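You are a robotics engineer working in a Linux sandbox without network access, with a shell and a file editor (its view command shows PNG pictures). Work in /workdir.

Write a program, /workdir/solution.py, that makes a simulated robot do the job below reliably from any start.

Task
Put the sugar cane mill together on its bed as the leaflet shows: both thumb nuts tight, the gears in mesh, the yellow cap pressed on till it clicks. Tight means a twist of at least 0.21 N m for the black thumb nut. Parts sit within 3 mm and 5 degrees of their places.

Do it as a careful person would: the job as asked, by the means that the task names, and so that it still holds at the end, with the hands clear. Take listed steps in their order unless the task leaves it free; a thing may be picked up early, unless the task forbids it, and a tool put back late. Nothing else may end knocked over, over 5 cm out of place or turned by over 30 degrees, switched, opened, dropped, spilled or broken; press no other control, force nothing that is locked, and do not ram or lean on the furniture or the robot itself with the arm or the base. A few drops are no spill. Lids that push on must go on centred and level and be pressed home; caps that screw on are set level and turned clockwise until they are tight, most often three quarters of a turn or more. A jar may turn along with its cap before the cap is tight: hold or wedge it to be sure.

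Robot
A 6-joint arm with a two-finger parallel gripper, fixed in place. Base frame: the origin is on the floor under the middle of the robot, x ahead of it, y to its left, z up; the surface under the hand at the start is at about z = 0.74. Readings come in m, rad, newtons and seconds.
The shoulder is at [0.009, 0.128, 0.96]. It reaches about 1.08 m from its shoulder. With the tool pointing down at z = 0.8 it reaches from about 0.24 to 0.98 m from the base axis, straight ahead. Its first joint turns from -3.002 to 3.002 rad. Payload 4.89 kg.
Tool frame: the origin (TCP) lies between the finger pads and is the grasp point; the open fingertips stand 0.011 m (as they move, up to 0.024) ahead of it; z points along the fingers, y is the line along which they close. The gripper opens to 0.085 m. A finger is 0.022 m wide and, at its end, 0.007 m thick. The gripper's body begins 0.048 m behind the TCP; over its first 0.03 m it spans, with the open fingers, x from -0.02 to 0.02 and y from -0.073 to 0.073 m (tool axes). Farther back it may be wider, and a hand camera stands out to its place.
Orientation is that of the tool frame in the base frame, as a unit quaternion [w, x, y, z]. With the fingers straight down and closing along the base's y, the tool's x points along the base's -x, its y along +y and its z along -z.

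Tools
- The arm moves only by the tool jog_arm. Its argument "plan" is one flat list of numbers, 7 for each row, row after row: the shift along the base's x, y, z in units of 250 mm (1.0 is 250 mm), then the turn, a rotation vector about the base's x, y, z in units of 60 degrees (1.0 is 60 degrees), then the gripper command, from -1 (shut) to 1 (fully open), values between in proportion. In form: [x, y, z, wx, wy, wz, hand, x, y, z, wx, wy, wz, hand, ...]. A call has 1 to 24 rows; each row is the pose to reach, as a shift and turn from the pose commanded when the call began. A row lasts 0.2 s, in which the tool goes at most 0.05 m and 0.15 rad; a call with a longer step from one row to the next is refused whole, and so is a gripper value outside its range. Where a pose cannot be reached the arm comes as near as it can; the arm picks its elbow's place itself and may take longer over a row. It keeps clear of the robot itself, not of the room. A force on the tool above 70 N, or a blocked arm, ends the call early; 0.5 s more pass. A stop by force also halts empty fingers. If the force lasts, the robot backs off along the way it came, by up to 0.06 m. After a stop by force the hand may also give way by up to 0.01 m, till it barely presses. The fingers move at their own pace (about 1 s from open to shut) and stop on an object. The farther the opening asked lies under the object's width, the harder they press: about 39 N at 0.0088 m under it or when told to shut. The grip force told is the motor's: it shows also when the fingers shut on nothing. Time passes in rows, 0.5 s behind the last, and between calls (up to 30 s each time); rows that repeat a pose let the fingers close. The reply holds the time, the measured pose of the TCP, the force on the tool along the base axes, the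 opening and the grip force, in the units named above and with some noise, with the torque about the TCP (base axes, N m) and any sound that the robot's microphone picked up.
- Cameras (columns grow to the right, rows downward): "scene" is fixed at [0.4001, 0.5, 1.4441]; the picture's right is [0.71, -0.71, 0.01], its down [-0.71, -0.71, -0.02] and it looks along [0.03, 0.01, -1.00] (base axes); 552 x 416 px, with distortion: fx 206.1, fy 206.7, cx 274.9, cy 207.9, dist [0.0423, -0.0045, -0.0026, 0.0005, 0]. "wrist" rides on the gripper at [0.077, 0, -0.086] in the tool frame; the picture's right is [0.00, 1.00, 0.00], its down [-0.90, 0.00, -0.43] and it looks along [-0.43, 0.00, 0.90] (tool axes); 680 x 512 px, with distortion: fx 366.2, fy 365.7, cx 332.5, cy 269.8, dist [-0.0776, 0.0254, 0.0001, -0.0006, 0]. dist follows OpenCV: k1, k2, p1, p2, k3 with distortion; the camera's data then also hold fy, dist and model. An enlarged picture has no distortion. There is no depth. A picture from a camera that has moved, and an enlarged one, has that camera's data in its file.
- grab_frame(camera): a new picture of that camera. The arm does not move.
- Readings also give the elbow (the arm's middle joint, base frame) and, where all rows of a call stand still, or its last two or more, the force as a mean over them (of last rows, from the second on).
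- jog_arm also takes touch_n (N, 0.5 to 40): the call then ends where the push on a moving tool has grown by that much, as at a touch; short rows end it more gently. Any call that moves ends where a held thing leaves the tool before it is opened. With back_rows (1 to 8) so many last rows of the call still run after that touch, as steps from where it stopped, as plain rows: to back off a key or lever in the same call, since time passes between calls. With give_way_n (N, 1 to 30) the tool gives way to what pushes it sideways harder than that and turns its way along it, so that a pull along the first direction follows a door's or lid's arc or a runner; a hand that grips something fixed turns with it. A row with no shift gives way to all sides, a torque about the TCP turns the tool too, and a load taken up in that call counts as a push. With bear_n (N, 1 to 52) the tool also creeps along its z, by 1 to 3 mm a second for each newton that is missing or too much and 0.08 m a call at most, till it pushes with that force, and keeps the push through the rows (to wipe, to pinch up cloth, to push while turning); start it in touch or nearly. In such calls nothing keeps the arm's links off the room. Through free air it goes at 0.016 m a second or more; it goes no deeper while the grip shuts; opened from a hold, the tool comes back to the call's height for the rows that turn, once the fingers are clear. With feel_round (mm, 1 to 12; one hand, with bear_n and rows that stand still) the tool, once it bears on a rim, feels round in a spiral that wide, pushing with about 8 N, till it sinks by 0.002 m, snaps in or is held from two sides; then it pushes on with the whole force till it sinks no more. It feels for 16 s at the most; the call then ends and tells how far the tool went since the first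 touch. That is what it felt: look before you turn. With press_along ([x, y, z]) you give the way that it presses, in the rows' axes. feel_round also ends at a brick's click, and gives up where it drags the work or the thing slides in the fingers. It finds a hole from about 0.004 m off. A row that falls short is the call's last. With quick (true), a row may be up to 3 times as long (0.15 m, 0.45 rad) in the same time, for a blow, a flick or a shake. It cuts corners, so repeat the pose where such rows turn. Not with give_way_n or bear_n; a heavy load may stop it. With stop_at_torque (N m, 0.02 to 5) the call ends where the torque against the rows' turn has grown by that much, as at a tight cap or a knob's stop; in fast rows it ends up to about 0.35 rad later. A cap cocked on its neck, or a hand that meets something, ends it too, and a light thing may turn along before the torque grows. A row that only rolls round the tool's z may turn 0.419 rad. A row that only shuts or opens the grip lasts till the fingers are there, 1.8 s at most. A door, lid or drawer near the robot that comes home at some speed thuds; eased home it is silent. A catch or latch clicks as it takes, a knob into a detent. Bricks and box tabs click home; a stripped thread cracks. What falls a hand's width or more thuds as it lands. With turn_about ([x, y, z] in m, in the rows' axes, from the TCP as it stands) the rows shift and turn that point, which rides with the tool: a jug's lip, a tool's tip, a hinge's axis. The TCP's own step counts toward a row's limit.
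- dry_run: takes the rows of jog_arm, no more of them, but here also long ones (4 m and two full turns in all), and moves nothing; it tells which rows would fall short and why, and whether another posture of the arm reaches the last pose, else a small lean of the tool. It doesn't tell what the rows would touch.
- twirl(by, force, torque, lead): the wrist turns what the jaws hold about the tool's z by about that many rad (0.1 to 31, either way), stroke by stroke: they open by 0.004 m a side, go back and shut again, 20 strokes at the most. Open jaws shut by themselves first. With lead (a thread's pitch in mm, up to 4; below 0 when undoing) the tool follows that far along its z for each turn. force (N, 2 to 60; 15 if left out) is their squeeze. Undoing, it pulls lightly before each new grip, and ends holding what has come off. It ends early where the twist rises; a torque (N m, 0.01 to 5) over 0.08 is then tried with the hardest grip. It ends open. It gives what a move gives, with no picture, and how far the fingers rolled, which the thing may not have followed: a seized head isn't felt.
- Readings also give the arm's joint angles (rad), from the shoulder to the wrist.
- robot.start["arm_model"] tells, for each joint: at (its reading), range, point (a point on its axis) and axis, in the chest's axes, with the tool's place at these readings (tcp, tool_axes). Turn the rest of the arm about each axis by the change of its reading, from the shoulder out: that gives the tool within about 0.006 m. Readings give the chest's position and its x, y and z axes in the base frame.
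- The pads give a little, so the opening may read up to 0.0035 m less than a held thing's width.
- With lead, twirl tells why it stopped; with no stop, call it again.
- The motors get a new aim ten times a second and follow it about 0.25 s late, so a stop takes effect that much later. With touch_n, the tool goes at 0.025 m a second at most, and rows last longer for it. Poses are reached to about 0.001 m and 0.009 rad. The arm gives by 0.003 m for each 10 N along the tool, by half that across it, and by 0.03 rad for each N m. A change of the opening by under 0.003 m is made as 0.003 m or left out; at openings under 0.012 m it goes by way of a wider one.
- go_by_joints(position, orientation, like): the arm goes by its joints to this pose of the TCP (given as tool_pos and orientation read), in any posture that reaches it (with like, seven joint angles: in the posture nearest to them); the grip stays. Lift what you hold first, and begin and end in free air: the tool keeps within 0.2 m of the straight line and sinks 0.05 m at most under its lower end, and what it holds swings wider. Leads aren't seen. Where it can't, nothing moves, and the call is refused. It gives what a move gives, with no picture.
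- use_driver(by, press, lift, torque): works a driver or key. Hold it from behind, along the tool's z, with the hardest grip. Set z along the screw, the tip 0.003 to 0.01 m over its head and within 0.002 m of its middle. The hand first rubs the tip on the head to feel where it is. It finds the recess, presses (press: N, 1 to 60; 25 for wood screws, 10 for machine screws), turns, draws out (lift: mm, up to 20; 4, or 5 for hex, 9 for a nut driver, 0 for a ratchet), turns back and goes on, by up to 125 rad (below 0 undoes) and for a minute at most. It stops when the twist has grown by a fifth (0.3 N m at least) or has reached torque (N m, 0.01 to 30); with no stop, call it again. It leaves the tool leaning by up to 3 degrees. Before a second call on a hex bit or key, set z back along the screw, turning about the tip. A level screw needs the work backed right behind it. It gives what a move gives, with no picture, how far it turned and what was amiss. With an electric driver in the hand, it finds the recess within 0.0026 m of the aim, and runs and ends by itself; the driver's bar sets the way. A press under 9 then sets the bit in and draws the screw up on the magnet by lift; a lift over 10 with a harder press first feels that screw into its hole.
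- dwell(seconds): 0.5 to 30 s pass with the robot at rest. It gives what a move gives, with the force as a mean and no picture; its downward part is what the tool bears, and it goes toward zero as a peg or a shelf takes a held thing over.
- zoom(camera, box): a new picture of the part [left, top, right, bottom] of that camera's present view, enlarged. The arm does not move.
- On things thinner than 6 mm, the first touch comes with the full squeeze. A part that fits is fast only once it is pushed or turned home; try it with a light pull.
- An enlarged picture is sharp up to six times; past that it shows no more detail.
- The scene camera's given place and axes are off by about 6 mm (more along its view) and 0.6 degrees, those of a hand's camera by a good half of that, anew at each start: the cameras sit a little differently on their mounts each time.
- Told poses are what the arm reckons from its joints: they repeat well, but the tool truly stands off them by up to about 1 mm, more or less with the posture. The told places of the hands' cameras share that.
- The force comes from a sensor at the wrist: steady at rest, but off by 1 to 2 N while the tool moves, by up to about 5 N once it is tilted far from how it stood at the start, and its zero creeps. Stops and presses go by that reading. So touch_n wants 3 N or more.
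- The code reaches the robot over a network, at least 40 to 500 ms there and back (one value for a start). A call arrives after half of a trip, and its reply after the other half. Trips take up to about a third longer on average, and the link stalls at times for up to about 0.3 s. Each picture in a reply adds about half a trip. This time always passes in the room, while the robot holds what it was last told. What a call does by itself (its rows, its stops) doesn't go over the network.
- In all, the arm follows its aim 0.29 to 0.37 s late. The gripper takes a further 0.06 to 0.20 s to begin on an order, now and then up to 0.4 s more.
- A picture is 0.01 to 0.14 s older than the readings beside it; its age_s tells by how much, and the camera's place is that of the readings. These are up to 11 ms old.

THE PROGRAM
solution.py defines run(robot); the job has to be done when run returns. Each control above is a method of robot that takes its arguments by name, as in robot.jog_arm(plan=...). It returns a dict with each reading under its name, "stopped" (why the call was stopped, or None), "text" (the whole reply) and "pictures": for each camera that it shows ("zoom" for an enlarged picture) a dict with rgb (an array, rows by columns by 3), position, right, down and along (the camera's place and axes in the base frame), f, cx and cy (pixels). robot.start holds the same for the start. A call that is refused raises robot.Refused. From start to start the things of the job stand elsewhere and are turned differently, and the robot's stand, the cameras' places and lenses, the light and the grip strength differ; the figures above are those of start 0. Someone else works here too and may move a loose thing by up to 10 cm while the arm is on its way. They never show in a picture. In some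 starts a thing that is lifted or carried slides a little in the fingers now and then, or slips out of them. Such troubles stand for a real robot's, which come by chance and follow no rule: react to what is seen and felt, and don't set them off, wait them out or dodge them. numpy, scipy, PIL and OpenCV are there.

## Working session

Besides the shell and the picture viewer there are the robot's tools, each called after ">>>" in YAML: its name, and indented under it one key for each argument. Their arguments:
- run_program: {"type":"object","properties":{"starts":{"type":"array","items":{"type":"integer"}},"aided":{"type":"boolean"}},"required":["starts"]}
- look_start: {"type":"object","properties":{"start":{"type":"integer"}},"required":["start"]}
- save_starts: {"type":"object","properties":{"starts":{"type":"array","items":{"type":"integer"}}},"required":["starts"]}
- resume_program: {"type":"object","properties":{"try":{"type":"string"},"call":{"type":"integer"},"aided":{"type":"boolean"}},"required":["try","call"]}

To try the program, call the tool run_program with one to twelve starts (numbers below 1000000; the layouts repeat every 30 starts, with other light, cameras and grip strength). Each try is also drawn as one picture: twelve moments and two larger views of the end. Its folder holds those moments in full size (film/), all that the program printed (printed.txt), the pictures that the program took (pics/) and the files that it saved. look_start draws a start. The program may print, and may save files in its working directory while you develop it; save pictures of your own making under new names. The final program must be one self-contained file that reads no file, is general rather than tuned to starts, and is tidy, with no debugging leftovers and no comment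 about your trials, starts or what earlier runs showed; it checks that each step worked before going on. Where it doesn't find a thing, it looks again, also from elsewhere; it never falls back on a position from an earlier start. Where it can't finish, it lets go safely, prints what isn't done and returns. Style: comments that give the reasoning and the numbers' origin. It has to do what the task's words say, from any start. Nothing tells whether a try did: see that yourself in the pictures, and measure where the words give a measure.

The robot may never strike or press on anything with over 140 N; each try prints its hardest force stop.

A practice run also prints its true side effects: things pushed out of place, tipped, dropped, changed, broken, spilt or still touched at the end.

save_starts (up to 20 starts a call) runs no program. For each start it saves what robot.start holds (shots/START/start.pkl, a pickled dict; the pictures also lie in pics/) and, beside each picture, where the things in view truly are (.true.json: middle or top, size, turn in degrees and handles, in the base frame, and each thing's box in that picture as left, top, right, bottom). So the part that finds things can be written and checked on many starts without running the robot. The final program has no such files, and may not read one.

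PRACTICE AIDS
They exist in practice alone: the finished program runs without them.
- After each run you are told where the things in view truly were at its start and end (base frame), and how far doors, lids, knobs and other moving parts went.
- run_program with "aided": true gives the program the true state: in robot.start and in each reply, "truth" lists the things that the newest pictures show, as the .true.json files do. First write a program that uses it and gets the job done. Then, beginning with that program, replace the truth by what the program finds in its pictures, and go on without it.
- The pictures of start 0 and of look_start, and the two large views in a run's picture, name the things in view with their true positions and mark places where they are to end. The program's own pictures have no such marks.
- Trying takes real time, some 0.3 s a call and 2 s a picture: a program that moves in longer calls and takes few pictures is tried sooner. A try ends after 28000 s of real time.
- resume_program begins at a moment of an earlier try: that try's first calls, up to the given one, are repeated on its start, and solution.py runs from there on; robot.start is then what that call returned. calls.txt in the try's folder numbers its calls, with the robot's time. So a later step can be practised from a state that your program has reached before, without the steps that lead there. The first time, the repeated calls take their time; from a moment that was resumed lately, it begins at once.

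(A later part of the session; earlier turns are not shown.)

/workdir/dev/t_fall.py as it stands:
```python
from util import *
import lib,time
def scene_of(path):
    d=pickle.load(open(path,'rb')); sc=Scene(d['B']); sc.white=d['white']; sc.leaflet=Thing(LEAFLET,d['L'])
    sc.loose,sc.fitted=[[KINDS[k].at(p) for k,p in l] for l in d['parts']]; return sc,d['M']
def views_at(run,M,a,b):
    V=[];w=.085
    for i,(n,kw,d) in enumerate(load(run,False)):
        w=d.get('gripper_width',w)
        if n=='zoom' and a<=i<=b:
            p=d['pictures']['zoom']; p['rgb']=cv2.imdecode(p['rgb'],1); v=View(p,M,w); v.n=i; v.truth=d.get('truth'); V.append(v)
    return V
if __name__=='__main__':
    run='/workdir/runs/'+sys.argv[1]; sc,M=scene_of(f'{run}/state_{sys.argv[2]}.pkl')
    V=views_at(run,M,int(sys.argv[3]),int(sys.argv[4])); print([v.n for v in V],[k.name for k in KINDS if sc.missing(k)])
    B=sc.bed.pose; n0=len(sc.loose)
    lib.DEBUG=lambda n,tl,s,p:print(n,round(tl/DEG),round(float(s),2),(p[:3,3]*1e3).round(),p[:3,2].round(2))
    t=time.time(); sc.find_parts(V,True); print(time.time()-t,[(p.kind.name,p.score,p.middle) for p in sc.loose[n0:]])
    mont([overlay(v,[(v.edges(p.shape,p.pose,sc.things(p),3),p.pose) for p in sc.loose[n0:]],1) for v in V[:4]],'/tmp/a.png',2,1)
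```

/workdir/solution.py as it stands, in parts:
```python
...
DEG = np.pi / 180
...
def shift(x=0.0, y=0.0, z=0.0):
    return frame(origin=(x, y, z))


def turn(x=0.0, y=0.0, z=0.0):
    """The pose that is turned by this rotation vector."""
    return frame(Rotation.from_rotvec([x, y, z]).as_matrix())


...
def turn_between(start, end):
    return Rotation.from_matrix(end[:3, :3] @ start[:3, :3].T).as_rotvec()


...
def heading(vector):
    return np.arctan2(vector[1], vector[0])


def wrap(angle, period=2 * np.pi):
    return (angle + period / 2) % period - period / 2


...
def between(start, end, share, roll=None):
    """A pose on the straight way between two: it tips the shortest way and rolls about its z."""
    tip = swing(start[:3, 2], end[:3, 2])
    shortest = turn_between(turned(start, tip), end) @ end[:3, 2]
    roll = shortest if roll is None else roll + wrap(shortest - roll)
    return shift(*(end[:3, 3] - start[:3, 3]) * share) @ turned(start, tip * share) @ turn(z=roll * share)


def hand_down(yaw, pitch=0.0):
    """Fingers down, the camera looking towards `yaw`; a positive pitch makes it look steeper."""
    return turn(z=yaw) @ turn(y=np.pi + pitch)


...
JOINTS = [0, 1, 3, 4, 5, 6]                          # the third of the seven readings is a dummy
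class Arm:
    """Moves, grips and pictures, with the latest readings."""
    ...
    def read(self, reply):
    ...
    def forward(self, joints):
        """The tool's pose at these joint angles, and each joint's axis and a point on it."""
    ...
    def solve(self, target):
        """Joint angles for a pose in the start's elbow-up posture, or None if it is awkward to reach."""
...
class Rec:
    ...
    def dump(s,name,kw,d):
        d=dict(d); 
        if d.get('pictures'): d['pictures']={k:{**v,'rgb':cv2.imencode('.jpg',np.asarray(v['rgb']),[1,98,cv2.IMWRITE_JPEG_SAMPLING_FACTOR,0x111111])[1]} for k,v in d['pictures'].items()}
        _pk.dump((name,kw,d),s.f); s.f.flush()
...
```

```bash
cd /workdir; cat src/90_job.py; cat dev/head.py dev/tail_trace.py dev/tail_drop.py dev/mkdrop.sh dev/ed.py
```

```text
# ---------------------------------------------------------------------------- the job

MOST_GOES = 10                            # at one step, counting those that only move a part out or aside
THREAD_PITCH = 1.25 * MM                  # of the studs, which are M8
NUT_TORQUE = 0.3                          # N m: well over the 0.21 asked, far under what strips M8
FREE_ABOVE = {NUT: 7.5 * MM, CAP: 1 * MM}               # where a part meets its thread or its catch
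# Every edge that a part can catch on is 9 mm or more above its seat. Nearer than this it is past
# them all and its own weight takes it home, while a picture tells its height to 4 mm only.
PAST_CATCHES = 5.5 * MM
SWAY = {GEAR: 12 * DEG, CRANK: 8 * DEG, PLATE: 1 * DEG}     # turns that find a square, a tooth gap or the studs


class Hold:
    """A part in the fingers; `pose` is its pose in the tool's axes."""

    def __init__(self, arm, plan):
        self.arm, self.part, self.grasp = arm, plan.part, plan.grasp
        # The pads centre the part and square it up; the rest of the hand's small miss remains.
        miss = six_of(inverse(arm.pose) @ self.part.pose @ self.grasp.tool)
        self.pose = twist(miss * (1, 0, 1, 0, 1, 0)) @ inverse(self.grasp.tool)

    @property
    def thing(self):
        return self.part.kind.at(self.arm.pose @ self.pose)

    def height(self, goal):
        return self.thing.pose[2, 3] - goal[2, 3]

    def follow_slide(self):
        """Look at the part and allow for how it has slid or tilted between the pads; whether it was seen."""
        arm, shape, pose = self.arm, self.part.shape, self.thing.pose
        pads, axes = arm.pose @ shift(z=self.grasp.tip - 8 * MM), arm.pose[:3, :3].T
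        views = [arm.picture(carry(pose, shape.middle), 0.03 + 3 * shape.size)]
        spread = [1 * MM, 0.3 * MM, 1 * MM, 0.005, 0.02, 0.04 if self.part.kind is GEAR else 0.003]
        # Depth and tilt show poorly, so the simpler explanations get a head start: no change, then a plain slide.
        options = [(search(views, shape, [pose], offsets_within(0.7 * MM, 0.35 * MM) @ axes)[0] + 0.08, pose)]
        for tilt, credit in ((0, 0.02), (16 * DEG, 0)):
            poses = [pads @ turn(y=angle) @ inverse(pads) @ pose for angle in spaced(-tilt, tilt, 2 * DEG)]
            slid = search(views, shape, poses, offsets_within(0.01, 0.5 * MM)[:, (0, 2, 1)] @ axes, blur=2.5)[1]
            slid = fit(views, shape, slid, spread, pads, widths=(3, 2, 1))
            options.append((search(views, shape, [slid])[0] + credit, slid))
        score, pose = max(options, key=first)
        DEBUG("in hand " + str([round(float(s), 2) for s, _ in options]), 0, score, inverse(arm.pose) @ pose @ inverse(self.pose))
        if score > LIKELY:
            self.pose = inverse(arm.pose) @ pose
        return score > LIKELY


class Job:
    """Carries out the leaflet's steps in their order, going at each again until it is seen to be done."""

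    def __init__(self, robot):
        self.robot, self.arm = robot, Arm(robot)
        self.lookout = Lookout(self.arm)
        self.places, self.hold = [], None
        self.lost_at = None         # where a part left the fingers
        self.missed_at = None       # where the look from just above last failed to show a part

    @property
    def scene(self):
        return self.lookout.scene

    def persist(self, name, go):
        """Repeat `go` until it reports success, looking from another side after each setback."""
        for _ in range(MOST_GOES):
            try:
                self.clear_hand()
                if go():
                    self.lookout.bearing = 0.0
                    return
            except (Setback, self.robot.Refused) as setback:
                print(f"{name}: {setback}")
                self.lookout.bearing = next(self.lookout.bearings)
        raise GiveUp(f"{name}: no success in {MOST_GOES} goes")

    def set_up(self):
        self.lookout.set_up()
        self.places = [Place(self.scene.bed.pose, *step) for step in STEPS]
        return True

    def assemble(self):
        self.persist("finding the mill", self.set_up)
        try:
            self.persist("clearing round the bed", self.clear_ground)
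        except GiveUp as reason:
            print(f"{reason}; going on all the same")
        for place in self.places:
            self.persist(place.kind.name, lambda: self.go_at(place))

    # -- one step

    def go_at(self, place):
        """One go at a step, or at moving a part so that the next go can take it; whether the step is done."""
        kind, part = place.kind, None
        # A part that slipped out close to its place may have dropped onto it.
        place.tried |= self.lost_at is not None and np.linalg.norm((self.lost_at - place.pose[:3, 3])[:2]) < 0.03
        if place.tried and self.scene.missing(kind):
            middle = carry(place.pose, kind.shape.middle)
            part = self.lookout.on_place(place, self.lookout.look(
                middle, 0.28, 0.07 + 2.4 * kind.shape.size, self.lookout.bearing, part=kind.at(place.pose)))
            if self.approve(place, part):
                return True
        if part:
            plan = self.in_place(place, fitting_grasps(kind), part.pose[2, 3] - place.pose[2, 3])
            self.grip(plan)
            self.hold = Hold(self.arm, plan)
        else:
            if place.tried and kind in (GEAR, CRANK):
                self.square_up(place)
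            plan = self.plan_for(place)
            if plan is None:
                return False
            self.take(plan)
            self.bring(place, plan.goal)
        if not self.lower(place, plan.goal):
            self.bring(place, plan.goal)
            if not self.lower(place, plan.goal):
                raise Setback("it would not go down to its seat")
        if kind is NUT:
            place.fastened = self.tighten(plan.goal)
        if kind is CAP:
            place.fastened = self.press_home()
        self.let_go(6 * MM, 0.03)
        self.arm.set_opening(FULL_OPENING)
        view = self.arm.picture(carry(place.pose, kind.shape.middle), 0.05 + 2.4 * kind.shape.size)
        if not self.approve(place, self.lookout.on_place(place, view)):
            raise Setback("it was not seen to be home" if place.fastened else "it is not fast")
        return True

    def approve(self, place, part):
        """Count a step as done if its part is fastened and was seen down on its seat."""
        place.done = bool(part and place.fastened and apart(part.pose, place.pose) < PAST_CATCHES)
        if place.done:
            self.scene.fitted.append(place.kind.at(frame(part.pose[:3, :3], place.pose[:3, 3])))
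            self.lost_at = None
        return place.done

    def plan_for(self, place):
        """The plan to fit a part that has just been looked at; None if something had to be moved first."""
        scene, kind = self.scene, place.kind
        lost_at, self.lost_at = self.lost_at, None
        if lost_at is not None or place.tried and scene.missing(kind):
            self.lookout.take_stock(place.pose[:3, 3] if lost_at is None else lost_at)
        elif not any(part.kind is kind for part in scene.loose):
            self.lookout.take_stock()
        parts = sorted((part for part in scene.loose if part.kind is kind), key=lambda part: apart(part.pose, place.pose))
        if not parts:
            raise Setback("none was found")
        part = next((part for part in parts if len(parts) > 1 and Planner(self.arm, scene, part).fitting(place)), parts[0])
        if not self.lookout.inspect(part):
            raise Setback("it is no longer where it was")
        for least in (TIGHT, 0.2 * MM):
            plan = Planner(self.arm, scene, part, least).fitting(place)
            if plan or self.make_way(part, least):
                return plan
        raise Setback("there is no room to take it")

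    def make_way(self, part, least):
        """Stand a part up at a bare spot or, failing that, move a neighbour away; whether either could be done."""
        gaps = {other: part.distance(other.skin).min() for other in self.scene.loose if other is not part}
        for other in [part] + sorted((other for other in gaps if other.kind.holds and gaps[other] < 0.05), key=gaps.get):
            plan = Planner(self.arm, self.scene, other, least).staging()
            if plan:
                self.take(plan)
                if plan.grasp.lifts:
                    self.put_down(plan.goal)
                else:
                    self.scene.loose.append(self.let_go(7 * MM))
                return True
        return False

    def clear_ground(self):
        """While the bed is bare, move a part that the growing mill would hem in; whether there was none left."""
        scene = self.scene
        for part in scene.loose:
            if part.kind.holds and scene.bed.distance(part.skin).min() < 0.06:
                step = max(k for k, place in enumerate(self.places) if place.kind is part.kind)
                later = Scene(scene.bed.pose)
                later.leaflet, later.fitted = scene.leaflet, [place.kind.at(place.pose) for place in self.places[:step]]
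                if Planner(self.arm, later, part).fitting(self.places[step]) is None:
                    return self.lookout.inspect(part) and not self.make_way(part, TIGHT)
        return True

    def in_place(self, place, grasps, height=0.0):
        """Hover over a place, ready to pinch what stands `height` above its seat; the plan for that."""
        for grasp in grasps:
            goal = place.turned_for(self.lookout.room(), grasp)
            if goal is not None:
                plan = Plan(place.kind.at(raised(goal, height)), grasp)
                plan.goal = goal
                self.arm.set_opening(plan.opening)
                self.lookout.travel(raised(goal, max(place.mouth, height + grasp.back) + 5 * MM) @ grasp.tool)
                return plan
        raise Setback("there is no room for the hand at its place")

    def square_up(self, place):
        """Pinch the square shaft that a gear or the crank goes on, which turns it the right way."""
        plan = self.in_place(place, [Grasp(place.kind, (0, 0, 3), 8.4, yaw) for yaw in np.arange(4) * np.pi / 2])
        self.grip(plan)
        self.arm.set_opening(plan.opening)
        self.arm.move(raised(self.arm.pose, place.mouth + 0.02), speed=0.1)

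    # -- taking and letting go

    def take(self, plan):
        """Look at a loose part once more from just above it, grip it, and slide it free if need be."""
        arm, part, grasp = self.arm, plan.part, plan.grasp
        arm.set_opening(plan.opening)
        self.lookout.travel(part.pose @ grasp.tool @ shift(z=-grasp.back))
        seen = self.scene.confirm(part, [arm.picture(part.middle, 0.05 + 2.4 * part.shape.size)])
        # If a better view has found it at the same place since it was missed, this view is just a poor one.
        if not seen and (self.missed_at is None or apart(self.missed_at, part.pose) > 3 * MM):
            self.missed_at = part.pose
            raise Setback(f"the {part.kind.name} is no longer where it was")
        self.missed_at = None
        arm.move(part.pose @ grasp.tool @ shift(z=5 * MM - grasp.back), speed=0.05)
        self.grip(plan)
        self.scene.loose.remove(part)
        self.hold = Hold(arm, plan)
        # A part under the bed rubs on it with some 10 N.
        if plan.slide.any() and arm.feel(plan.slide + 0.5 * MM * UP, 3 * MM, 22):
            self.scene.failed.append(arm.pose)
            self.scene.loose.append(self.let_go(7 * MM))
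            raise Setback(f"the {part.kind.name} would not slide free")

    def grip(self, plan):
        """Feel the way in from the hover and close; without the part's width between the pads, back out."""
        arm, width = self.arm, plan.grasp.width
        hover, tool = arm.pose, plan.part.pose @ plan.grasp.tool
        if arm.feel(tool[:3, 3] - hover[:3, 3], 3 * MM, 5) and apart(arm.pose, tool) > 2.5 * MM:
            trouble = "the fingers met something on their way in"
        else:
            # From 8.8 mm under a thing's width on, the fingers give their full squeeze.
            arm.set_opening(width - 0.01)
            if self.grips(width):
                return
            trouble = f"the fingers closed to {arm.opening / MM:.0f} mm instead of {width / MM:.0f}"
            arm.set_opening(plan.opening)
        self.scene.failed.append(tool)
        arm.move(hover, speed=0.05)
        raise Setback(trouble)

    def grips(self, width):
        """Whether something of this width is held; the pads give by up to 3.5 mm."""
        return -3.5 * MM < self.arm.opening - width < 1.3 * MM and self.arm.squeeze > 5

    def let_go(self, wider, further=0.0):
        """Open a little and draw back along the fingers; the part as it was left."""
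        part, grasp, self.hold = self.hold.thing, self.hold.grasp, None
        self.arm.set_opening(grasp.width + wider)
        self.arm.move(self.arm.pose @ shift(z=-grasp.back - further), speed=0.08)
        return part

    def carry_over(self, goal, height):
        """Bring the held part to just over `height` above a pose, allowing for how it has slid on the way."""
        arm, hold = self.arm, self.hold
        self.lookout.travel(raised(goal, height + 0.015) @ inverse(hold.pose), hold)
        if not self.grips(hold.grasp.width):
            raise Setback(f"the {hold.part.kind.name} left the fingers")
        # A part that is not seen may hang lower than is thought, so the rest of its way is left to touch.
        if hold.follow_slide():
            arm.move(raised(goal, height + 6 * MM) @ inverse(hold.pose), speed=0.05)
            # A second, short move takes up most of what the joints fell short by.
            arm.move(shift(*(raised(goal, height + 4 * MM) - hold.thing.pose)[:3, 3]) @ arm.pose)

    def put_down(self, goal):
        self.carry_over(goal, 0.0)
        self.arm.feel(-UP * (self.hold.height(goal) + 8 * MM))
        self.scene.loose.append(self.let_go(0.012))

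    def clear_hand(self):
        """Put down at a bare spot what a setback has left in the fingers, or note where it was lost."""
        hold = self.hold
        if hold is None:
            return
        # A part that will not come up is caught on its place, and is safe there.
        if not self.grips(hold.grasp.width) or self.arm.feel(UP * 0.01, 2 * MM, 10):
            self.lost_at = self.let_go(7 * MM, 0.02).middle
            return
        planner = Planner(self.arm, self.scene, hold.thing)
        goal = planner.parking(hold.grasp, inverse(hold.pose))
        if goal is None:
            raise Setback(f"there is nowhere to put the {hold.part.kind.name} down")
        self.put_down(goal)

    # -- fitting

    def bring(self, place, goal):
        self.carry_over(goal, place.mouth)
        place.tried = True
        if place.room_at(self.lookout.room(), goal @ inverse(self.hold.pose), self.hold.grasp) < 0:
            raise Setback("it has slid too far in the fingers")

    def lower(self, place, goal):
        """Feel the held part down, working it in wherever it catches; whether it got to its seat."""
        arm, hold, rest = self.arm, self.hold, FREE_ABOVE.get(place.kind, 0.0)

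        def sinks(*forces):
            for force in forces:
                arm.feel(-UP * (hold.height(goal) - rest + 2.5 * MM), 1.5 * MM, force)
                if hold.height(goal) < rest + 2 * MM:
                    break
            return hold.height(goal) < rest + PAST_CATCHES

        if sinks(3, 6):
            return True
        for reach in (2, 2, 4):
            if place.kind in SWAY:
                yaws = SWAY[place.kind] * np.sin(np.linspace(0, 2 * np.pi, MOST_ROWS + 1))
                arm.follow([about(hold.thing.pose[:3, 3], yaw * UP) @ arm.pose for yaw in yaws], bear_n=4)
                if sinks(4):
                    return True
            arm.jog(np.zeros((5, 6)), bear_n=8, feel_round=reach)
            if not self.grips(hold.grasp.width):
                raise Setback("it left the fingers")
            if sinks(4, 6):
                return True
        return False

    def tighten(self, goal):
        """Run the nut down; whether the twist rose to the torque. The hand follows it to 2 mm under its seat at most."""
        for _ in range(5):
            turns = (self.hold.height(goal) + 2 * MM) / THREAD_PITCH
            if turns < 0.2:
                break
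            reply = self.robot.twirl(by=min(31, 2 * np.pi * turns), lead=THREAD_PITCH / MM, torque=NUT_TORQUE)
            if "rose to the torque" in self.arm.read(reply)["text"]:
                return True
        return False

    def press_home(self):
        """Press the cap on, harder each time, until it is heard to click; whether it was."""
        self.arm.heard = ""
        for force in (12, 18, 26):
            self.arm.feel(-UP * (2 + force / 3) * MM, 0.5 * MM, force)
            if "snap" in self.arm.heard or "click" in self.arm.heard:
                return True
        return False

    def leave(self):
        """Empty the hand, if need be onto whatever is under it, and take it well above the mill."""
        for empty in (self.clear_hand, self.set_down_here):
            try:
                empty()
                self.arm.move(raised(self.arm.pose, 0.08))
                return
            except (Setback, self.robot.Refused) as setback:
                print(f"leaving: {setback}")

    def set_down_here(self):
        if self.hold:
            self.arm.feel(-UP * (self.hold.thing.skin[:, 2].min() - self.scene.level + 5 * MM), 3 * MM)
            self.let_go(7 * MM)


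def run(robot):
    job = Job(robot)
    try:
        job.assemble()
    except GiveUp as reason:
        print(f"Giving up. {reason}")
    job.leave()
    undone = [kind.name for kind, *_ in STEPS[sum(place.done for place in job.places):]]
    print("Not fitted: " + ", ".join(undone) if undone else "The mill is together: nuts tight, cap clicked on.")
# ---- dev harness ----
import pickle as _pk, time as _time, os as _os, traceback as _tb
class Rec:
    def __init__(s,robot):
        s._r=robot; s.start=robot.start; s.Refused=robot.Refused; s.n=0; s.time=robot.start['time']; s.f=open('rec.pkl','wb'); s.dump('start',{},robot.start)
    def dump(s,name,kw,d):
        d=dict(d); 
        if d.get('pictures'): d['pictures']={k:{**v,'rgb':cv2.imencode('.jpg',np.asarray(v['rgb']),[1,98,cv2.IMWRITE_JPEG_SAMPLING_FACTOR,0x111111])[1]} for k,v in d['pictures'].items()}
        _pk.dump((name,kw,d),s.f); s.f.flush()
    def __getattr__(s,name):
        fn=getattr(s._r,name)
        def call(**kw):
            d=fn(**kw); s.n+=1; s.time=d.get('time',s.time); s.dump(name,kw,d); s.last=d
            if d.get('heard') or d.get('stopped') and 'force on the tool changed' not in d['stopped']: _log('      **',name,d.get('heard'),d.get('stopped'))
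            return d
        return call
np.set_printoptions(precision=2,suppress=True,linewidth=200,legacy='1.25')
RESUME=None
_T={}
def _log(*a):
    r=_T['robot']; print(f"[{r.n:4d} {r.time:6.0f}]",*a,file=_T['f'],flush=True)
def _six(T): return six_of(T)/np.r_[[MM]*3,[DEG]*3]
def DEBUG(name,tilt,score,pose):
    if name.split()[0] in ('confirm','square','on_place','in'): _log('     ',name,round(float(score),2),_six(pose).round(1))
def _bedxy(p): return (carry(inverse(_T['job'].scene.bed.pose),p)*1e3).round(0)
def _d(a):
    if isinstance(a,Plan):
        T=a.part.pose@a.grasp.tool
        return f'<{a.part.kind.name} at {_bedxy(a.part.middle)} worth {a.worth:.1f} lean {lean(T[:3,2])/DEG:.0f} w {a.grasp.width*1e3:.0f} open {a.opening*1e3:.0f} slide {np.linalg.norm(a.slide)*1e3:.0f} lifts {a.grasp.lifts} goal_up {a.goal is not None and upright(a.goal)}>'
    if isinstance(a,Thing): return f'<{a.kind.name} {_bedxy(a.middle)} tilt {np.arccos(np.clip(a.pose[2,2],-1,1))/DEG:.0f}>'
    if isinstance(a,Place): return a.kind.name
    if isinstance(a,np.ndarray): return str(_bedxy(a if a.ndim==1 else a[:3,3]))
    return str(a)[:30]
def _trace(cls,name,after=None,before=True):
    fn=getattr(cls,name)
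    def w(self,*a,**k):
        if before: _log(name,*map(_d,a),k or '')
        try: r=fn(self,*a,**k)
        except Setback as e: _log('  !!',name,e); raise
        if after: _log('  ',name,'->',after(self,r,*a))
        return r
    setattr(cls,name,w)
def _save(job):
    sc=job.scene
    if sc is None or not job.places or job.hold: return
    _pk.dump(dict(M=job.arm.mount_error,bias=job.arm.bias,B=sc.bed.pose,white=sc.white,L=sc.leaflet and sc.leaflet.pose,parts=[[(KINDS.index(p.kind),p.pose) for p in l] for l in (sc.loose,sc.fitted)],
        places=[(p.tried,p.done,p.fastened) for p in job.places],lost=job.lost_at),open(f'state_{job.robot.n}.pkl','wb'))
def _load(job,path):
    d=_pk.load(open(path,'rb')); job.arm.mount_error,job.arm.bias=d['M'],d['bias']; sc=job.lookout.scene=Scene(d['B']); sc.white=d['white']; sc.leaflet=Thing(LEAFLET,d['L'])
    sc.loose,sc.fitted=[[KINDS[k].at(p) for k,p in l] for l in d['parts']]; job.places=[Place(d['B'],*s) for s in STEPS]; job.lost_at=d['lost']
    for p,s in zip(job.places,d['places']): p.tried,p.done,p.fastened=s
_init=Job.__init__
def _i(self,robot): _init(self,robot); _T['job']=self
Job.__init__=_i
_ch=Job.clear_hand
def _c(self): _save(self); _ch(self)
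Job.clear_hand=_c
for _n in ('go_at','take','put_down','square_up','make_way','in_place'): _trace(Job,_n)
_trace(Job,'grip',lambda s,r,*a:(round(s.arm.opening*1e3,1),s.arm.squeeze,(_six(inverse(a[0].part.pose@a[0].grasp.tool)@s.arm.pose)).round(1)),False)
_trace(Job,'lower',lambda s,r,p,g:(r,_six(inverse(g)@s.hold.thing.pose).round(1)),False)
_trace(Job,'carry_over',lambda s,r,g,h:_six(inverse(raised(g,h))@s.hold.thing.pose).round(1),False)
_trace(Job,'tighten',lambda s,r,g:(r,round(s.hold.height(g)*1e3,1)),False)
_trace(Job,'press_home',lambda s,r:(r,s.arm.heard,s.arm.force),False)
_trace(Lookout,'take_stock',lambda s,r,*a:[k.name for k in KINDS if s.scene.missing(k)])
_trace(Lookout,'survey'); _trace(Lookout,'inspect')
_trace(Lookout,'check',lambda s,r,p,*a:(r,_d(p)),False)
_trace(Lookout,'set_up',lambda s,r:(_six(s.arm.mount_error),_six(s.scene.bed.pose)),False)
_feel=Arm.feel
def _f(self,way,step=1*MM,force=3.0):
    p=self.pose; r=_feel(self,way,step,force)
    if r: _log('      touch after',round(apart(p,self.pose)*1e3,1),'of',round(np.linalg.norm(way)*1e3,1),'at',force,'N')
    return r
Arm.feel=_f
_run=run
def run(robot):
    robot=Rec(robot); _T.update(robot=robot,f=open('trace.txt','w'))
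    if RESUME:
        Job.set_up=lambda self:_load(self,RESUME) or True
        _go=Job.go_at; Job.go_at=lambda self,place:place.done or _go(self,place)
    try: _run(robot)
    except Exception: print(_tb.format_exc())
    print('time',robot.time,'calls',robot.n)
# ---- drop practice ----
NAMES={'brass bush':BUSH,'juice strainer':STRAINER,'pale side roller':SIDE,'dark king roller':KING,'spacer pillar':PILLAR,'green top plate':PLATE,'black thumb nut':NUT,'red gear':GEAR,'mill crank':CRANK,'yellow crank cap':CAP,'roller rack':RACK}
LIMIT=_LIMIT_
def _truth(job,part):
    T=[t for t in job.robot.last.get('truth') or [] if NAMES.get(t['name']) is part.kind]
    if not T: return 'no truth'
    t=min(T,key=lambda t:np.linalg.norm(t['centre']-part.middle))
    return f"truth off {((part.middle-t['centre'])*1e3).round(1)} tilt {t['tilt']}"
_chk=Lookout.check
def _chk2(self,part,fallen=False):
    r=_chk(self,part,fallen); _log('        ',_truth(_T['job'],part)); return r
Lookout.check=_chk2
def _drop(job,rng,over_bed):
    arm,hold=job.arm,job.hold
    pl=Planner(arm,job.scene,hold.thing)
    spot=carry(job.scene.bed.pose,(rng.uniform(-.07,.07),rng.uniform(-.05,0),0)) if over_bed else pl.spots[0]+job.scene.level*UP
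    for _ in range(50):
        tilt=rng.uniform(25,75)*DEG if hold.part.kind in (BUSH,CAP,NUT,STRAINER,GEAR) else rng.uniform(5,30)*DEG
        pose=hand_down(heading(spot)+rng.uniform(-1,1),-tilt)
        if hold.part.kind in (PLATE,CRANK): pose=hand_down(heading(spot)+rng.uniform(-1,1),0)@turn(x=tilt)
        th=hold.part.kind.at(pose@hold.pose); pose=shift(*(spot-th.middle)[:2],spot[2]+rng.uniform(.05,.10)-th.skin[:,2].min())@pose
        if job.lookout.room().reaches(pose) and job.lookout.room().gap(hand_shape(.06),pose,.02)==.02: break
    job.lookout.travel(pose,hold)
    _log('=== DROP',hold.part.kind.name,'bed' if over_bed else 'table',round(tilt/DEG),_bedxy(hold.thing.middle))
    arm.set_opening(hold.grasp.width+.02); arm.weigh()
    raise Setback('dropped on purpose')
def _practice(job):
    job.persist('finding',job.set_up)
    rng=np.random.RandomState(int(job.scene.bed.pose[0,3]*1e3)+_SEED_)
    kinds=_KINDS_
    for i in rng.permutation(len(kinds)):
        kind=kinds[i]
        if job.robot.time>LIMIT: break
        place=[p for p in job.places if p.kind is kind][0]; st={}
        def go():
            if not st:
                plan=job.plan_for(place)
                if plan is None: return False
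                st['t']=job.robot.time; job.take(plan); _drop(job,rng,rng.rand()<.3)
            if job.lost_at is not None:
                near,job.lost_at=job.lost_at,None; job.lookout.take_stock(near)
            if job.scene.missing(kind)>miss0:
                st['n']=st.get('n',0)+1; raise GiveUp('not found')
            mine=[p for p in job.scene.loose if p.kind is kind]; part=mine[-1]
            if not job.lookout.inspect(part): raise Setback('gone')
            if upright(part.pose) and Planner(job.arm,job.scene,part).fitting(place): return True
            if not any(job.make_way(part,least) for least in (TIGHT,.2*MM)): raise GiveUp('no room')
        miss0=job.scene.missing(kind)
        try: job.persist(kind.name,go); print('RECOVERED',kind.name,round(job.robot.time-st['t'])); _log('=== RECOVERED',kind.name)
        except GiveUp as e:
            print('FAILED',kind.name,e); _log('=== FAILED',kind.name,e); kind.count-=job.scene.missing(kind)
Job.assemble=_practice
#!/bin/bash
# mkdrop.sh LIMIT SEED KINDS
cd /workdir; sed "s/_LIMIT_/$1/; s/_SEED_/$2/; s/_KINDS_/$3/" dev/tail_drop.py > /tmp/tail_drop.py; dev/build.sh dev/tail_trace.py /tmp/tail_drop.py
def sub(path,a,b):
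    s=open(path).read(); assert s.count(a)==1,(path,a,s.count(a)); open(path,'w').write(s.replace(a,b))
def cut(path,a,b,new):
    s=open(path).read(); i=s.index(a); j=s.index(b,i) if b else len(s); open(path,'w').write(s[:i]+new+s[j:])
```

```bash
cd /workdir; cp -r src dev/src_bak4; cat dev/t_fall3.py; cat dev/t_plan.py; cat dev/t_right.py; ls runs; ls shots
```

```text
"""finder on the near views after each loss, and study on the recorded close views"""
from t_fall import *
from t_find import NAMES
import re
def truths(V,kind): return list({tuple(np.round(t['centre'],2)):t for v in V for t in v.truth or [] if NAMES.get(t['name']) is kind}.values())
def cmp(p,V):
    T=truths(V,p.kind); tl=np.arccos(np.clip(p.pose[2,2],-1,1))/DEG
    if not T: return f'{p.kind.name} tilt {tl:.0f} at {(p.middle*1e3).round()} (no truth)'
    t=min(T,key=lambda t:np.linalg.norm(t['centre']-p.middle)); off=(p.middle-t['centre'])*1e3
    return f"{p.kind.name} tilt {tl:.0f}/{t['tilt']} off {off.round(1)}"+(' <<<<' if np.linalg.norm(off)>3 or abs(tl-t['tilt'])>8 else '')
def events(run):
    states=sorted(int(re.findall(r'state_(\d+)',f)[0]) for f in glob.glob(run+'/state_*'))
    E=[]; took=(-1,)
    for l in open(run+'/trace.txt'):
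        m=re.match(r'\[ *(\d+) +\d+\] (.*)',l)
        if not m: continue
        n=int(m[1]); st=max([s for s in states if s<=n],default=None)
        k=re.match(r"take <([a-z ]+) at \[(.*?)\]",m[2])
        if k: took=(n,k[1],np.array(k[2].split(),float)*MM)
        if m[2].startswith('take_stock ['): E.append(('near',n,st,None,took))
        if 'confirm study' in m[2]: E.append(['study',n,max(s for s in states if s<n) if st else None,None,took])
        k=re.search(r"check -> \((\w+), '<([a-z ]+) \[(.*?)\]",m[2])
        if k and E and E[-1][0]=='study' and E[-1][3] is None: E[-1][3]=(k[2],np.array(k[3].split(),float)*MM)
    return E
if __name__=='__main__':
  mode=sys.argv[1]
  for arg in sys.argv[2:]:
    name,*only=arg.split(':'); run='/workdir/runs/'+name; last=None
    for e in events(run):
        if e[2] is None or only and str(e[1]) not in only: continue
        sc,M=scene_of(f'{run}/state_{e[2]}.pkl'); t=time.time(); log=[]
        if e[4][0]>=e[2]: sc.loose.remove(min((p for p in sc.loose if p.kind.name==e[4][1]),key=lambda p:np.linalg.norm(p.middle-carry(sc.bed.pose,e[4][2]))))
        lib.DEBUG=lambda n,tl,s,p:log.append((n,round(tl/DEG),round(float(s),2),p))
        if e[0]=='near' and 'n' in mode:
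            V=views_at(run,M,e[1],e[1]+16)[:3]
            if len(V)<3: continue
            n0=len(sc.loose); sc.find_parts(V,True)
            print(name,e[1],'near',round(time.time()-t),[(cmp(p,V),round(float(p.score),2)) for p in sc.loose[n0:]],'missing',[k.name for k in KINDS if sc.missing(k)],flush=True)
        elif e[0]=='study' and 's' in mode:
            kind=[k for k in KINDS if k.name==e[3][0]][0]; mid=carry(sc.bed.pose,e[3][1])
            if not only and last is not None and np.linalg.norm(last-mid)<.004: continue
            last=mid; V=views_at(run,M,e[1]-14,e[1])[-3:]
            same=[p for p in sc.loose if p.kind is kind and np.linalg.norm(p.middle-mid)<.04]
            if same and not sc.missing(kind): sc.loose.remove(same[0])
            part=kind.at(shift(*mid[:2]+.004)@kind.resting((0,0,0),sc.level)); sc.loose.append(part)
            r=sc.study(part,V); print(name,e[1],'study',round(time.time()-t),r,cmp(part,V),log[-1][0][14:],flush=True)
        else: continue
        if 'v' in mode:
            for n,tl,s,p in log: print('     ',n[:12],tl,s,(p[:3,3]*1e3).round(),round(np.arccos(np.clip(p[2,2],-1,1))/DEG))
from util import *
import time,lib
class R: pass
PATHS=[]
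def arm_of(s):
    run=[r for r in glob.glob(f'/workdir/runs/0[01][27]_start{s}') if '007' in r or '012' in r][0]
    f=open(run+'/rec.pkl','rb'); n,kw,d=pickle.load(f)
    for v in d['pictures'].values(): v['rgb']=cv2.imdecode(v['rgb'],1)
    r=R(); r.start=d; r.Refused=KeyError; return r
def goto(arm,T):
    j=arm.solve(T); assert j is not None; arm.pose=T; arm.joints=j
def desc(plan):
    T=plan.part.pose@plan.grasp.tool
    return f'{plan.part.kind.name} worth {plan.worth:.1f} lean {lean(T[:3,2])/DEG:.0f}->{lean((plan.goal@plan.grasp.tool)[:3,2])/DEG:.0f} w {plan.grasp.width*1e3:.0f} slide {np.linalg.norm(plan.slide)*1e3:.0f}'+' DRAG'*(not plan.grasp.lifts)+' lying'*(not upright(plan.goal))
class Fake(Job):
    def take(s,plan):
        s.plan=plan; goto(s.arm,shift(*plan.slide)@plan.part.pose@plan.grasp.tool); s.scene.loose.remove(plan.part)
    def route(s,goal,h):
        g=s.plan.grasp; s.arm.opening=g.width; hold=Hold.__new__(Hold); hold.arm,hold.part,hold.grasp,hold.pose=s.arm,s.plan.part,g,inverse(g.tool); out=[]
        s.arm.move=lambda *p:out.extend(p); t=time.time()
        try: s.lookout.travel(raised(goal,h+.015)@g.tool,hold)
        except Setback: return None
        PATHS.append((s.plan.part.kind.name,time.time()-t,[carry(inverse(s.scene.bed.pose)@p@hold.pose,[hold.part.shape.middle,(0,0,0)]) for p in [s.arm.pose]+out]))
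        return [round((p[2,3]-s.scene.level)*1e3) for p in out]
    def put_down(s,goal):
        print('    stage',desc(s.plan),s.route(goal,0)); s.scene.loose.append(s.plan.part.kind.at(goal))
    def let_go(s,*a):
        print('    stage',desc(s.plan)); return s.plan.part.kind.at(s.plan.goal)
    def go_at(s,place):
        if not any(p.kind is place.kind for p in s.scene.loose): print('   none',place.kind.name); return True
        plan=s.plan_for(place)
        if plan is None: return False
        s.take(plan); r=s.route(plan.goal,place.mouth)
        if plan.worth<2 or plan.slide.any() or r is None: print('    fit',desc(plan),r)
        s.scene.fitted.append(place.kind.at(plan.goal)); return True
def job_of(s):
    B,L,parts=pickle.load(open(f'/workdir/dev/scene_{s}.pkl','rb')); J=Fake(arm_of(s))
    sc=J.lookout.scene=Scene(B); sc.leaflet=Thing(LEAFLET,L); sc.loose=[KINDS[k].at(p) for k,p in parts]
    J.lookout.set_up=lambda:None; J.lookout.inspect=lambda p:True; return J
if __name__=='__main__':
  lib.MOST_GOES=4
  for s in map(int,sys.argv[1:]):
    J=job_of(s); print('== start',s); t0=time.time()
    try: J.assemble()
    except GiveUp as e: print('  GIVEUP',e)
    print('   total',round(time.time()-t0),'routing',round(sum(p[1] for p in PATHS)))
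    im=np.full((700,1300,3),255,np.uint8); px=lambda p:(int(650+p[0]*1e3),int(380-p[1]*1e3))
    B=J.scene.bed.pose
    for th in job_of(s).scene.things():
        for q in carry(inverse(B),th.skin[::3]): cv2.circle(im,px(q),1,(200,200,200),-1)
    for i,(n,t,P) in enumerate(PATHS):
        col=tuple(int(c) for c in np.random.RandomState(i).randint(0,200,3))
        for a,b in zip(P,P[1:]): cv2.line(im,px(a[0]),px(b[0]),col,1,cv2.LINE_AA)
        last=None
        for a,b in zip(P,P[1:]+[P[0]]):
            if np.linalg.norm((a[0]-b[0])[:2])>.01: cv2.putText(im,(n[:4] if last is None else '')+f' {a[1][2]*1e3+34:.0f}',px(a[0]),0,.4,col,1); last=a
    cv2.imwrite(f'/tmp/p{s}.png',im); PATHS.clear()
from t_plan import *
from scipy.spatial import ConvexHull
def stable(kind):
    out=[]
    a=np.arange(0,181,1.); com=kind.shape.middle
    h=np.array([carry(kind.resting((0,t*DEG,0)),com)[2] for t in a])
    return [int(a[i]) for i in range(len(a)) if h[i]<=h[max(i-1,0)] and h[i]<=h[min(i+1,180)]]
J=job_of(3); sc=J.scene; J.set_up(); base=list(sc.loose)
for kind in [CAP,NUT]:
    tilts=[(0,t*DEG,0) for t in stable(kind) if t] if kind not in (CRANK,PLATE) else [(r*DEG,0,0) for r in (90,-90,180)]
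    if kind is GEAR: tilts+=[(0,143*DEG,0),(0,90*DEG,0),(0,25*DEG,0)]
    print(kind.name,np.round(np.array(tilts)/DEG).sum(1))
    place=[p for p in J.places if p.kind is kind][0]
    for tilt in tilts:
      for yaw in (0,1.5,3.1):
        sc.loose=[p for p in base if p.kind is RACK]
        part=kind.at(shift(*carry(sc.bed.pose,(.3,-.05,0))*(1,1,0))@turn(z=yaw)@kind.resting(tilt,sc.level)); sc.loose.append(part)
        goto(J.arm,aimed(part.middle,.28,heading(part.middle),0))
        t=time.time(); steps=[]
        for i in range(4):
            if Planner(J.arm,sc,part).fitting(place): steps.append('FIT'); break
            plan=Planner(J.arm,sc,part).staging()
            if not plan: steps.append('NONE'); break
            steps.append(desc(plan)[len(kind.name):]); sc.loose.remove(part); tl=np.arccos(min(1,plan.goal[2,2]))/DEG; steps[-1]+=f' tilt {tl:.0f}'; part=kind.at(plan.goal if tl<1 or tl>89 else shift(*plan.goal[:2,3])@turn(z=heading(plan.goal[:3,2]))@kind.resting((0,0 if tl<50 or kind is GEAR else np.pi/2,0),sc.level)); sc.loose.append(part)
        print('   ',round(sum(tilt)/DEG),yaw,round(time.time()-t),steps,flush=True)
002_start0
003_start11
004_start0
005_start13
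006_start13
007_start0
007_start12
007_start16
007_start19
007_start4
007_start7
008_start2
009_start2
010_start2
011_start4
012_start1
012_start10
012_start11
012_start13
012_start14
012_start15
012_start17
012_start3
012_start5
012_start6
012_start8
012_start9
013_start0
013_start10
013_start16
013_start4
014_start10
015_start0
015_start10
015_start17
015_start4
016_start13
016_start2
016_start3
016_start8
0
1
10
11
12
13
14
15
16
17
18
19
2
3
4
5
6
7
8
9
```

```bash
cd /workdir; grep -n "meet the robot" -r runs/016_*/printed.txt runs/016_*/trace.txt | head -5; cp solution.py /tmp/sol_keep.py
cat > /tmp/tail_dry.py <<'E'
def run(robot):
    import pickle
    arm=Arm(robot); rng=np.random.RandomState(1); out=[]
    src=open(__file__).read() if False else None
    def free_solve(target):
        self=arm
        joints = self.model["at"][JOINTS].astype(float)
        home = self.forward(joints)[0]
        joints[0] += wrap(heading(target[:3, 3] - self.foot) - heading(home[:3, 3] - self.foot))
        joints[5] += wrap(joints[0] - self.model["at"][0] - heading(target[:3, 1]) + heading(home[:3, 1]))
        for _ in range(25):
            pose, axes, points = self.forward(joints)
            error = np.r_[target[:3, 3] - pose[:3, 3], turn_between(pose, target)]
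            if np.abs(error).max() < 1e-4: break
            slopes = np.c_[np.cross(axes, pose[:3, 3] - points), axes].T
            step = np.linalg.solve(slopes.T @ slopes + 1e-5 * np.eye(6), slopes.T @ error)
            joints += step / max(1.0, np.abs(step).max() / 0.5)
        else: return None
        joints[5]=wrap(joints[5]); return joints
    n=0
    while n<500:
        a=rng.uniform(-1.4,1.4); r=rng.uniform(.33,.6); tilt=rng.choice([0,1,1])*rng.uniform(0,66)*DEG; b=rng.uniform(-np.pi,np.pi)
        T=shift(r*np.cos(a),r*np.sin(a),rng.uniform(.76,.95))@turn(tilt*np.cos(b),tilt*np.sin(b),0)@hand_down(a+rng.uniform(-2.6,2.6))
        j=free_solve(T)
        if j is None or not (j[1]>-.45 and 2.2<j[2]<2.8 and .4<j[4]<2.74 and abs(j[5])<2.85): continue
        mid=shift(.62*np.cos(a),.62*np.sin(a),1.0)@hand_down(a); half=between(mid,T,.5)
        rows=[np.r_[(P[:3,3]-arm.pose[:3,3])/.25,turn_between(arm.pose,P)/(60*DEG),1] for P in (mid,half,T)]
        try: t=robot.dry_run(plan=np.ravel(rows).tolist())['text']
        except robot.Refused as e: t='REFUSED '+str(e)
        out.append((T,j,arm.forward(j)[2],t)); n+=1
    pickle.dump(out,open('dry.pkl','wb')); print(arm.foot); print(out[0][3])
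E
cat src/*.py /tmp/tail_dry.py > solution.py
```

```text
(no output)
```

>>> run_program:
  starts: [2,13]
  aided: true

```text
start 2: the program ran to its end; ended at 302 s after 500 calls; force stops 0; side effects: none; picture: runs/017_start2/film.png
truly, at the start (base frame, m): brass bush middle [0.508, -0.236, 0.75], turned 14.0 degrees; pale side roller middle [0.839, -0.191, 0.794], turned -177.0 degrees; red gear middle [0.393, -0.295, 0.751], turned 11.0 degrees; brass bush middle [0.691, -0.269, 0.75], turned -87.0 degrees; dark king roller middle [0.717, -0.086, 0.806], turned -137.0 degrees; red gear middle [0.439, -0.146, 0.751], turned -93.0 degrees; brass bush middle [0.784, 0.102, 0.75], turned -177.0 degrees; pale side roller middle [0.621, -0.039, 0.794], turned 110.0 degrees; red gear middle [0.574, -0.434, 0.751], turned -173.0 degrees; juice strainer middle [0.741, 0.054, 0.75], turned 48.0 degrees; spacer pillar middle [0.713, 0.095, 0.775], turned -50.0 degrees; spacer pillar middle [0.623, 0.054, 0.775], turned -128.0 degrees; green top plate middle [0.466, -0.539, 0.745], turned 132.0 degrees; mill crank middle [0.542, -0.096, 0.769], turned 127.0 degrees; black thumb nut middle [0.334, -0.23, 0.747], turned 162.0 degrees; black thumb nut middle [0.269, -0.516, 0.747], turned 49.0 degrees
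truly, at the end (base frame, m): brass bush middle [0.508, -0.236, 0.75], turned 14.0 degrees; pale side roller middle [0.839, -0.191, 0.794], turned -177.0 degrees; red gear middle [0.393, -0.295, 0.751], turned 11.0 degrees; brass bush middle [0.691, -0.269, 0.75], turned -87.0 degrees; dark king roller middle [0.717, -0.086, 0.806], turned -137.0 degrees; red gear middle [0.439, -0.146, 0.751], turned -93.0 degrees; brass bush middle [0.784, 0.102, 0.75], turned -177.0 degrees; pale side roller middle [0.621, -0.039, 0.794], turned 110.0 degrees; red gear middle [0.574, -0.434, 0.751], turned -173.0 degrees; juice strainer middle [0.741, 0.054, 0.75], turned 48.0 degrees; spacer pillar middle [0.713, 0.095, 0.775], turned -50.0 degrees; spacer pillar middle [0.623, 0.054, 0.775], turned -128.0 degrees; green top plate middle [0.466, -0.539, 0.745], turned 132.0 degrees; mill crank middle [0.542, -0.096, 0.769], turned 127.0 degrees; black thumb nut middle [0.334, -0.23, 0.747], turned 162.0 degrees; black thumb nut middle [0.269, -0.516, 0.747], turned 49.0 degrees
[ 6.0e-02 -8.8e-05  9.6e-01]
every row is in reach

start 13: the program ran to its end; ended at 150 s after 500 calls; force stops 0; side effects: none; picture: runs/017_start13/film.png
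truly, at the start (base frame, m): brass bush middle [0.203, 0.826, 0.75], turned -90.0 degrees; pale side roller middle [0.029, 0.763, 0.794], turned 21.0 degrees; red gear middle [0.392, 0.457, 0.751], turned 50.0 degrees; brass bush middle [0.273, 0.72, 0.75], turned -34.0 degrees; dark king roller middle [0.398, 0.894, 0.806], turned 90.0 degrees; red gear middle [0.728, 0.531, 0.751], turned 13.0 degrees; brass bush middle [0.243, 0.988, 0.75], turned -125.0 degrees; pale side roller middle [0.493, 0.754, 0.794], turned -39.0 degrees; red gear middle [0.514, 0.419, 0.751], turned -24.0 degrees; juice strainer middle [0.062, 0.906, 0.75], turned -6.0 degrees; spacer pillar middle [0.162, 0.618, 0.775], turned -18.0 degrees; spacer pillar middle [0.351, 0.98, 0.775], turned -1.0 degrees; green top plate middle [0.692, 0.404, 0.745], turned -42.0 degrees; mill crank middle [0.315, 0.568, 0.769], turned 74.0 degrees; black thumb nut middle [0.777, 0.449, 0.747], turned -58.0 degrees; black thumb nut middle [0.644, 0.27, 0.747], turned -180.0 degrees
truly, at the end (base frame, m): brass bush middle [0.203, 0.826, 0.75], turned -90.0 degrees; pale side roller middle [0.029, 0.763, 0.794], turned 21.0 degrees; red gear middle [0.392, 0.457, 0.751], turned 50.0 degrees; brass bush middle [0.273, 0.72, 0.75], turned -34.0 degrees; dark king roller middle [0.398, 0.894, 0.806], turned 90.0 degrees; red gear middle [0.728, 0.531, 0.751], turned 13.0 degrees; brass bush middle [0.243, 0.988, 0.75], turned -125.0 degrees; pale side roller middle [0.493, 0.754, 0.794], turned -39.0 degrees; red gear middle [0.514, 0.419, 0.751], turned -24.0 degrees; juice strainer middle [0.062, 0.906, 0.75], turned -6.0 degrees; spacer pillar middle [0.162, 0.618, 0.775], turned -18.0 degrees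; spacer pillar middle [0.351, 0.98, 0.775], turned -1.0 degrees; green top plate middle [0.692, 0.404, 0.745], turned -42.0 degrees; mill crank middle [0.315, 0.568, 0.769], turned 74.0 degrees; black thumb nut middle [0.777, 0.449, 0.747], turned -58.0 degrees; black thumb nut middle [0.644, 0.27, 0.747], turned -180.0 degrees
[6.000e-02 1.000e-04 9.599e-01]
every row is in reach
```

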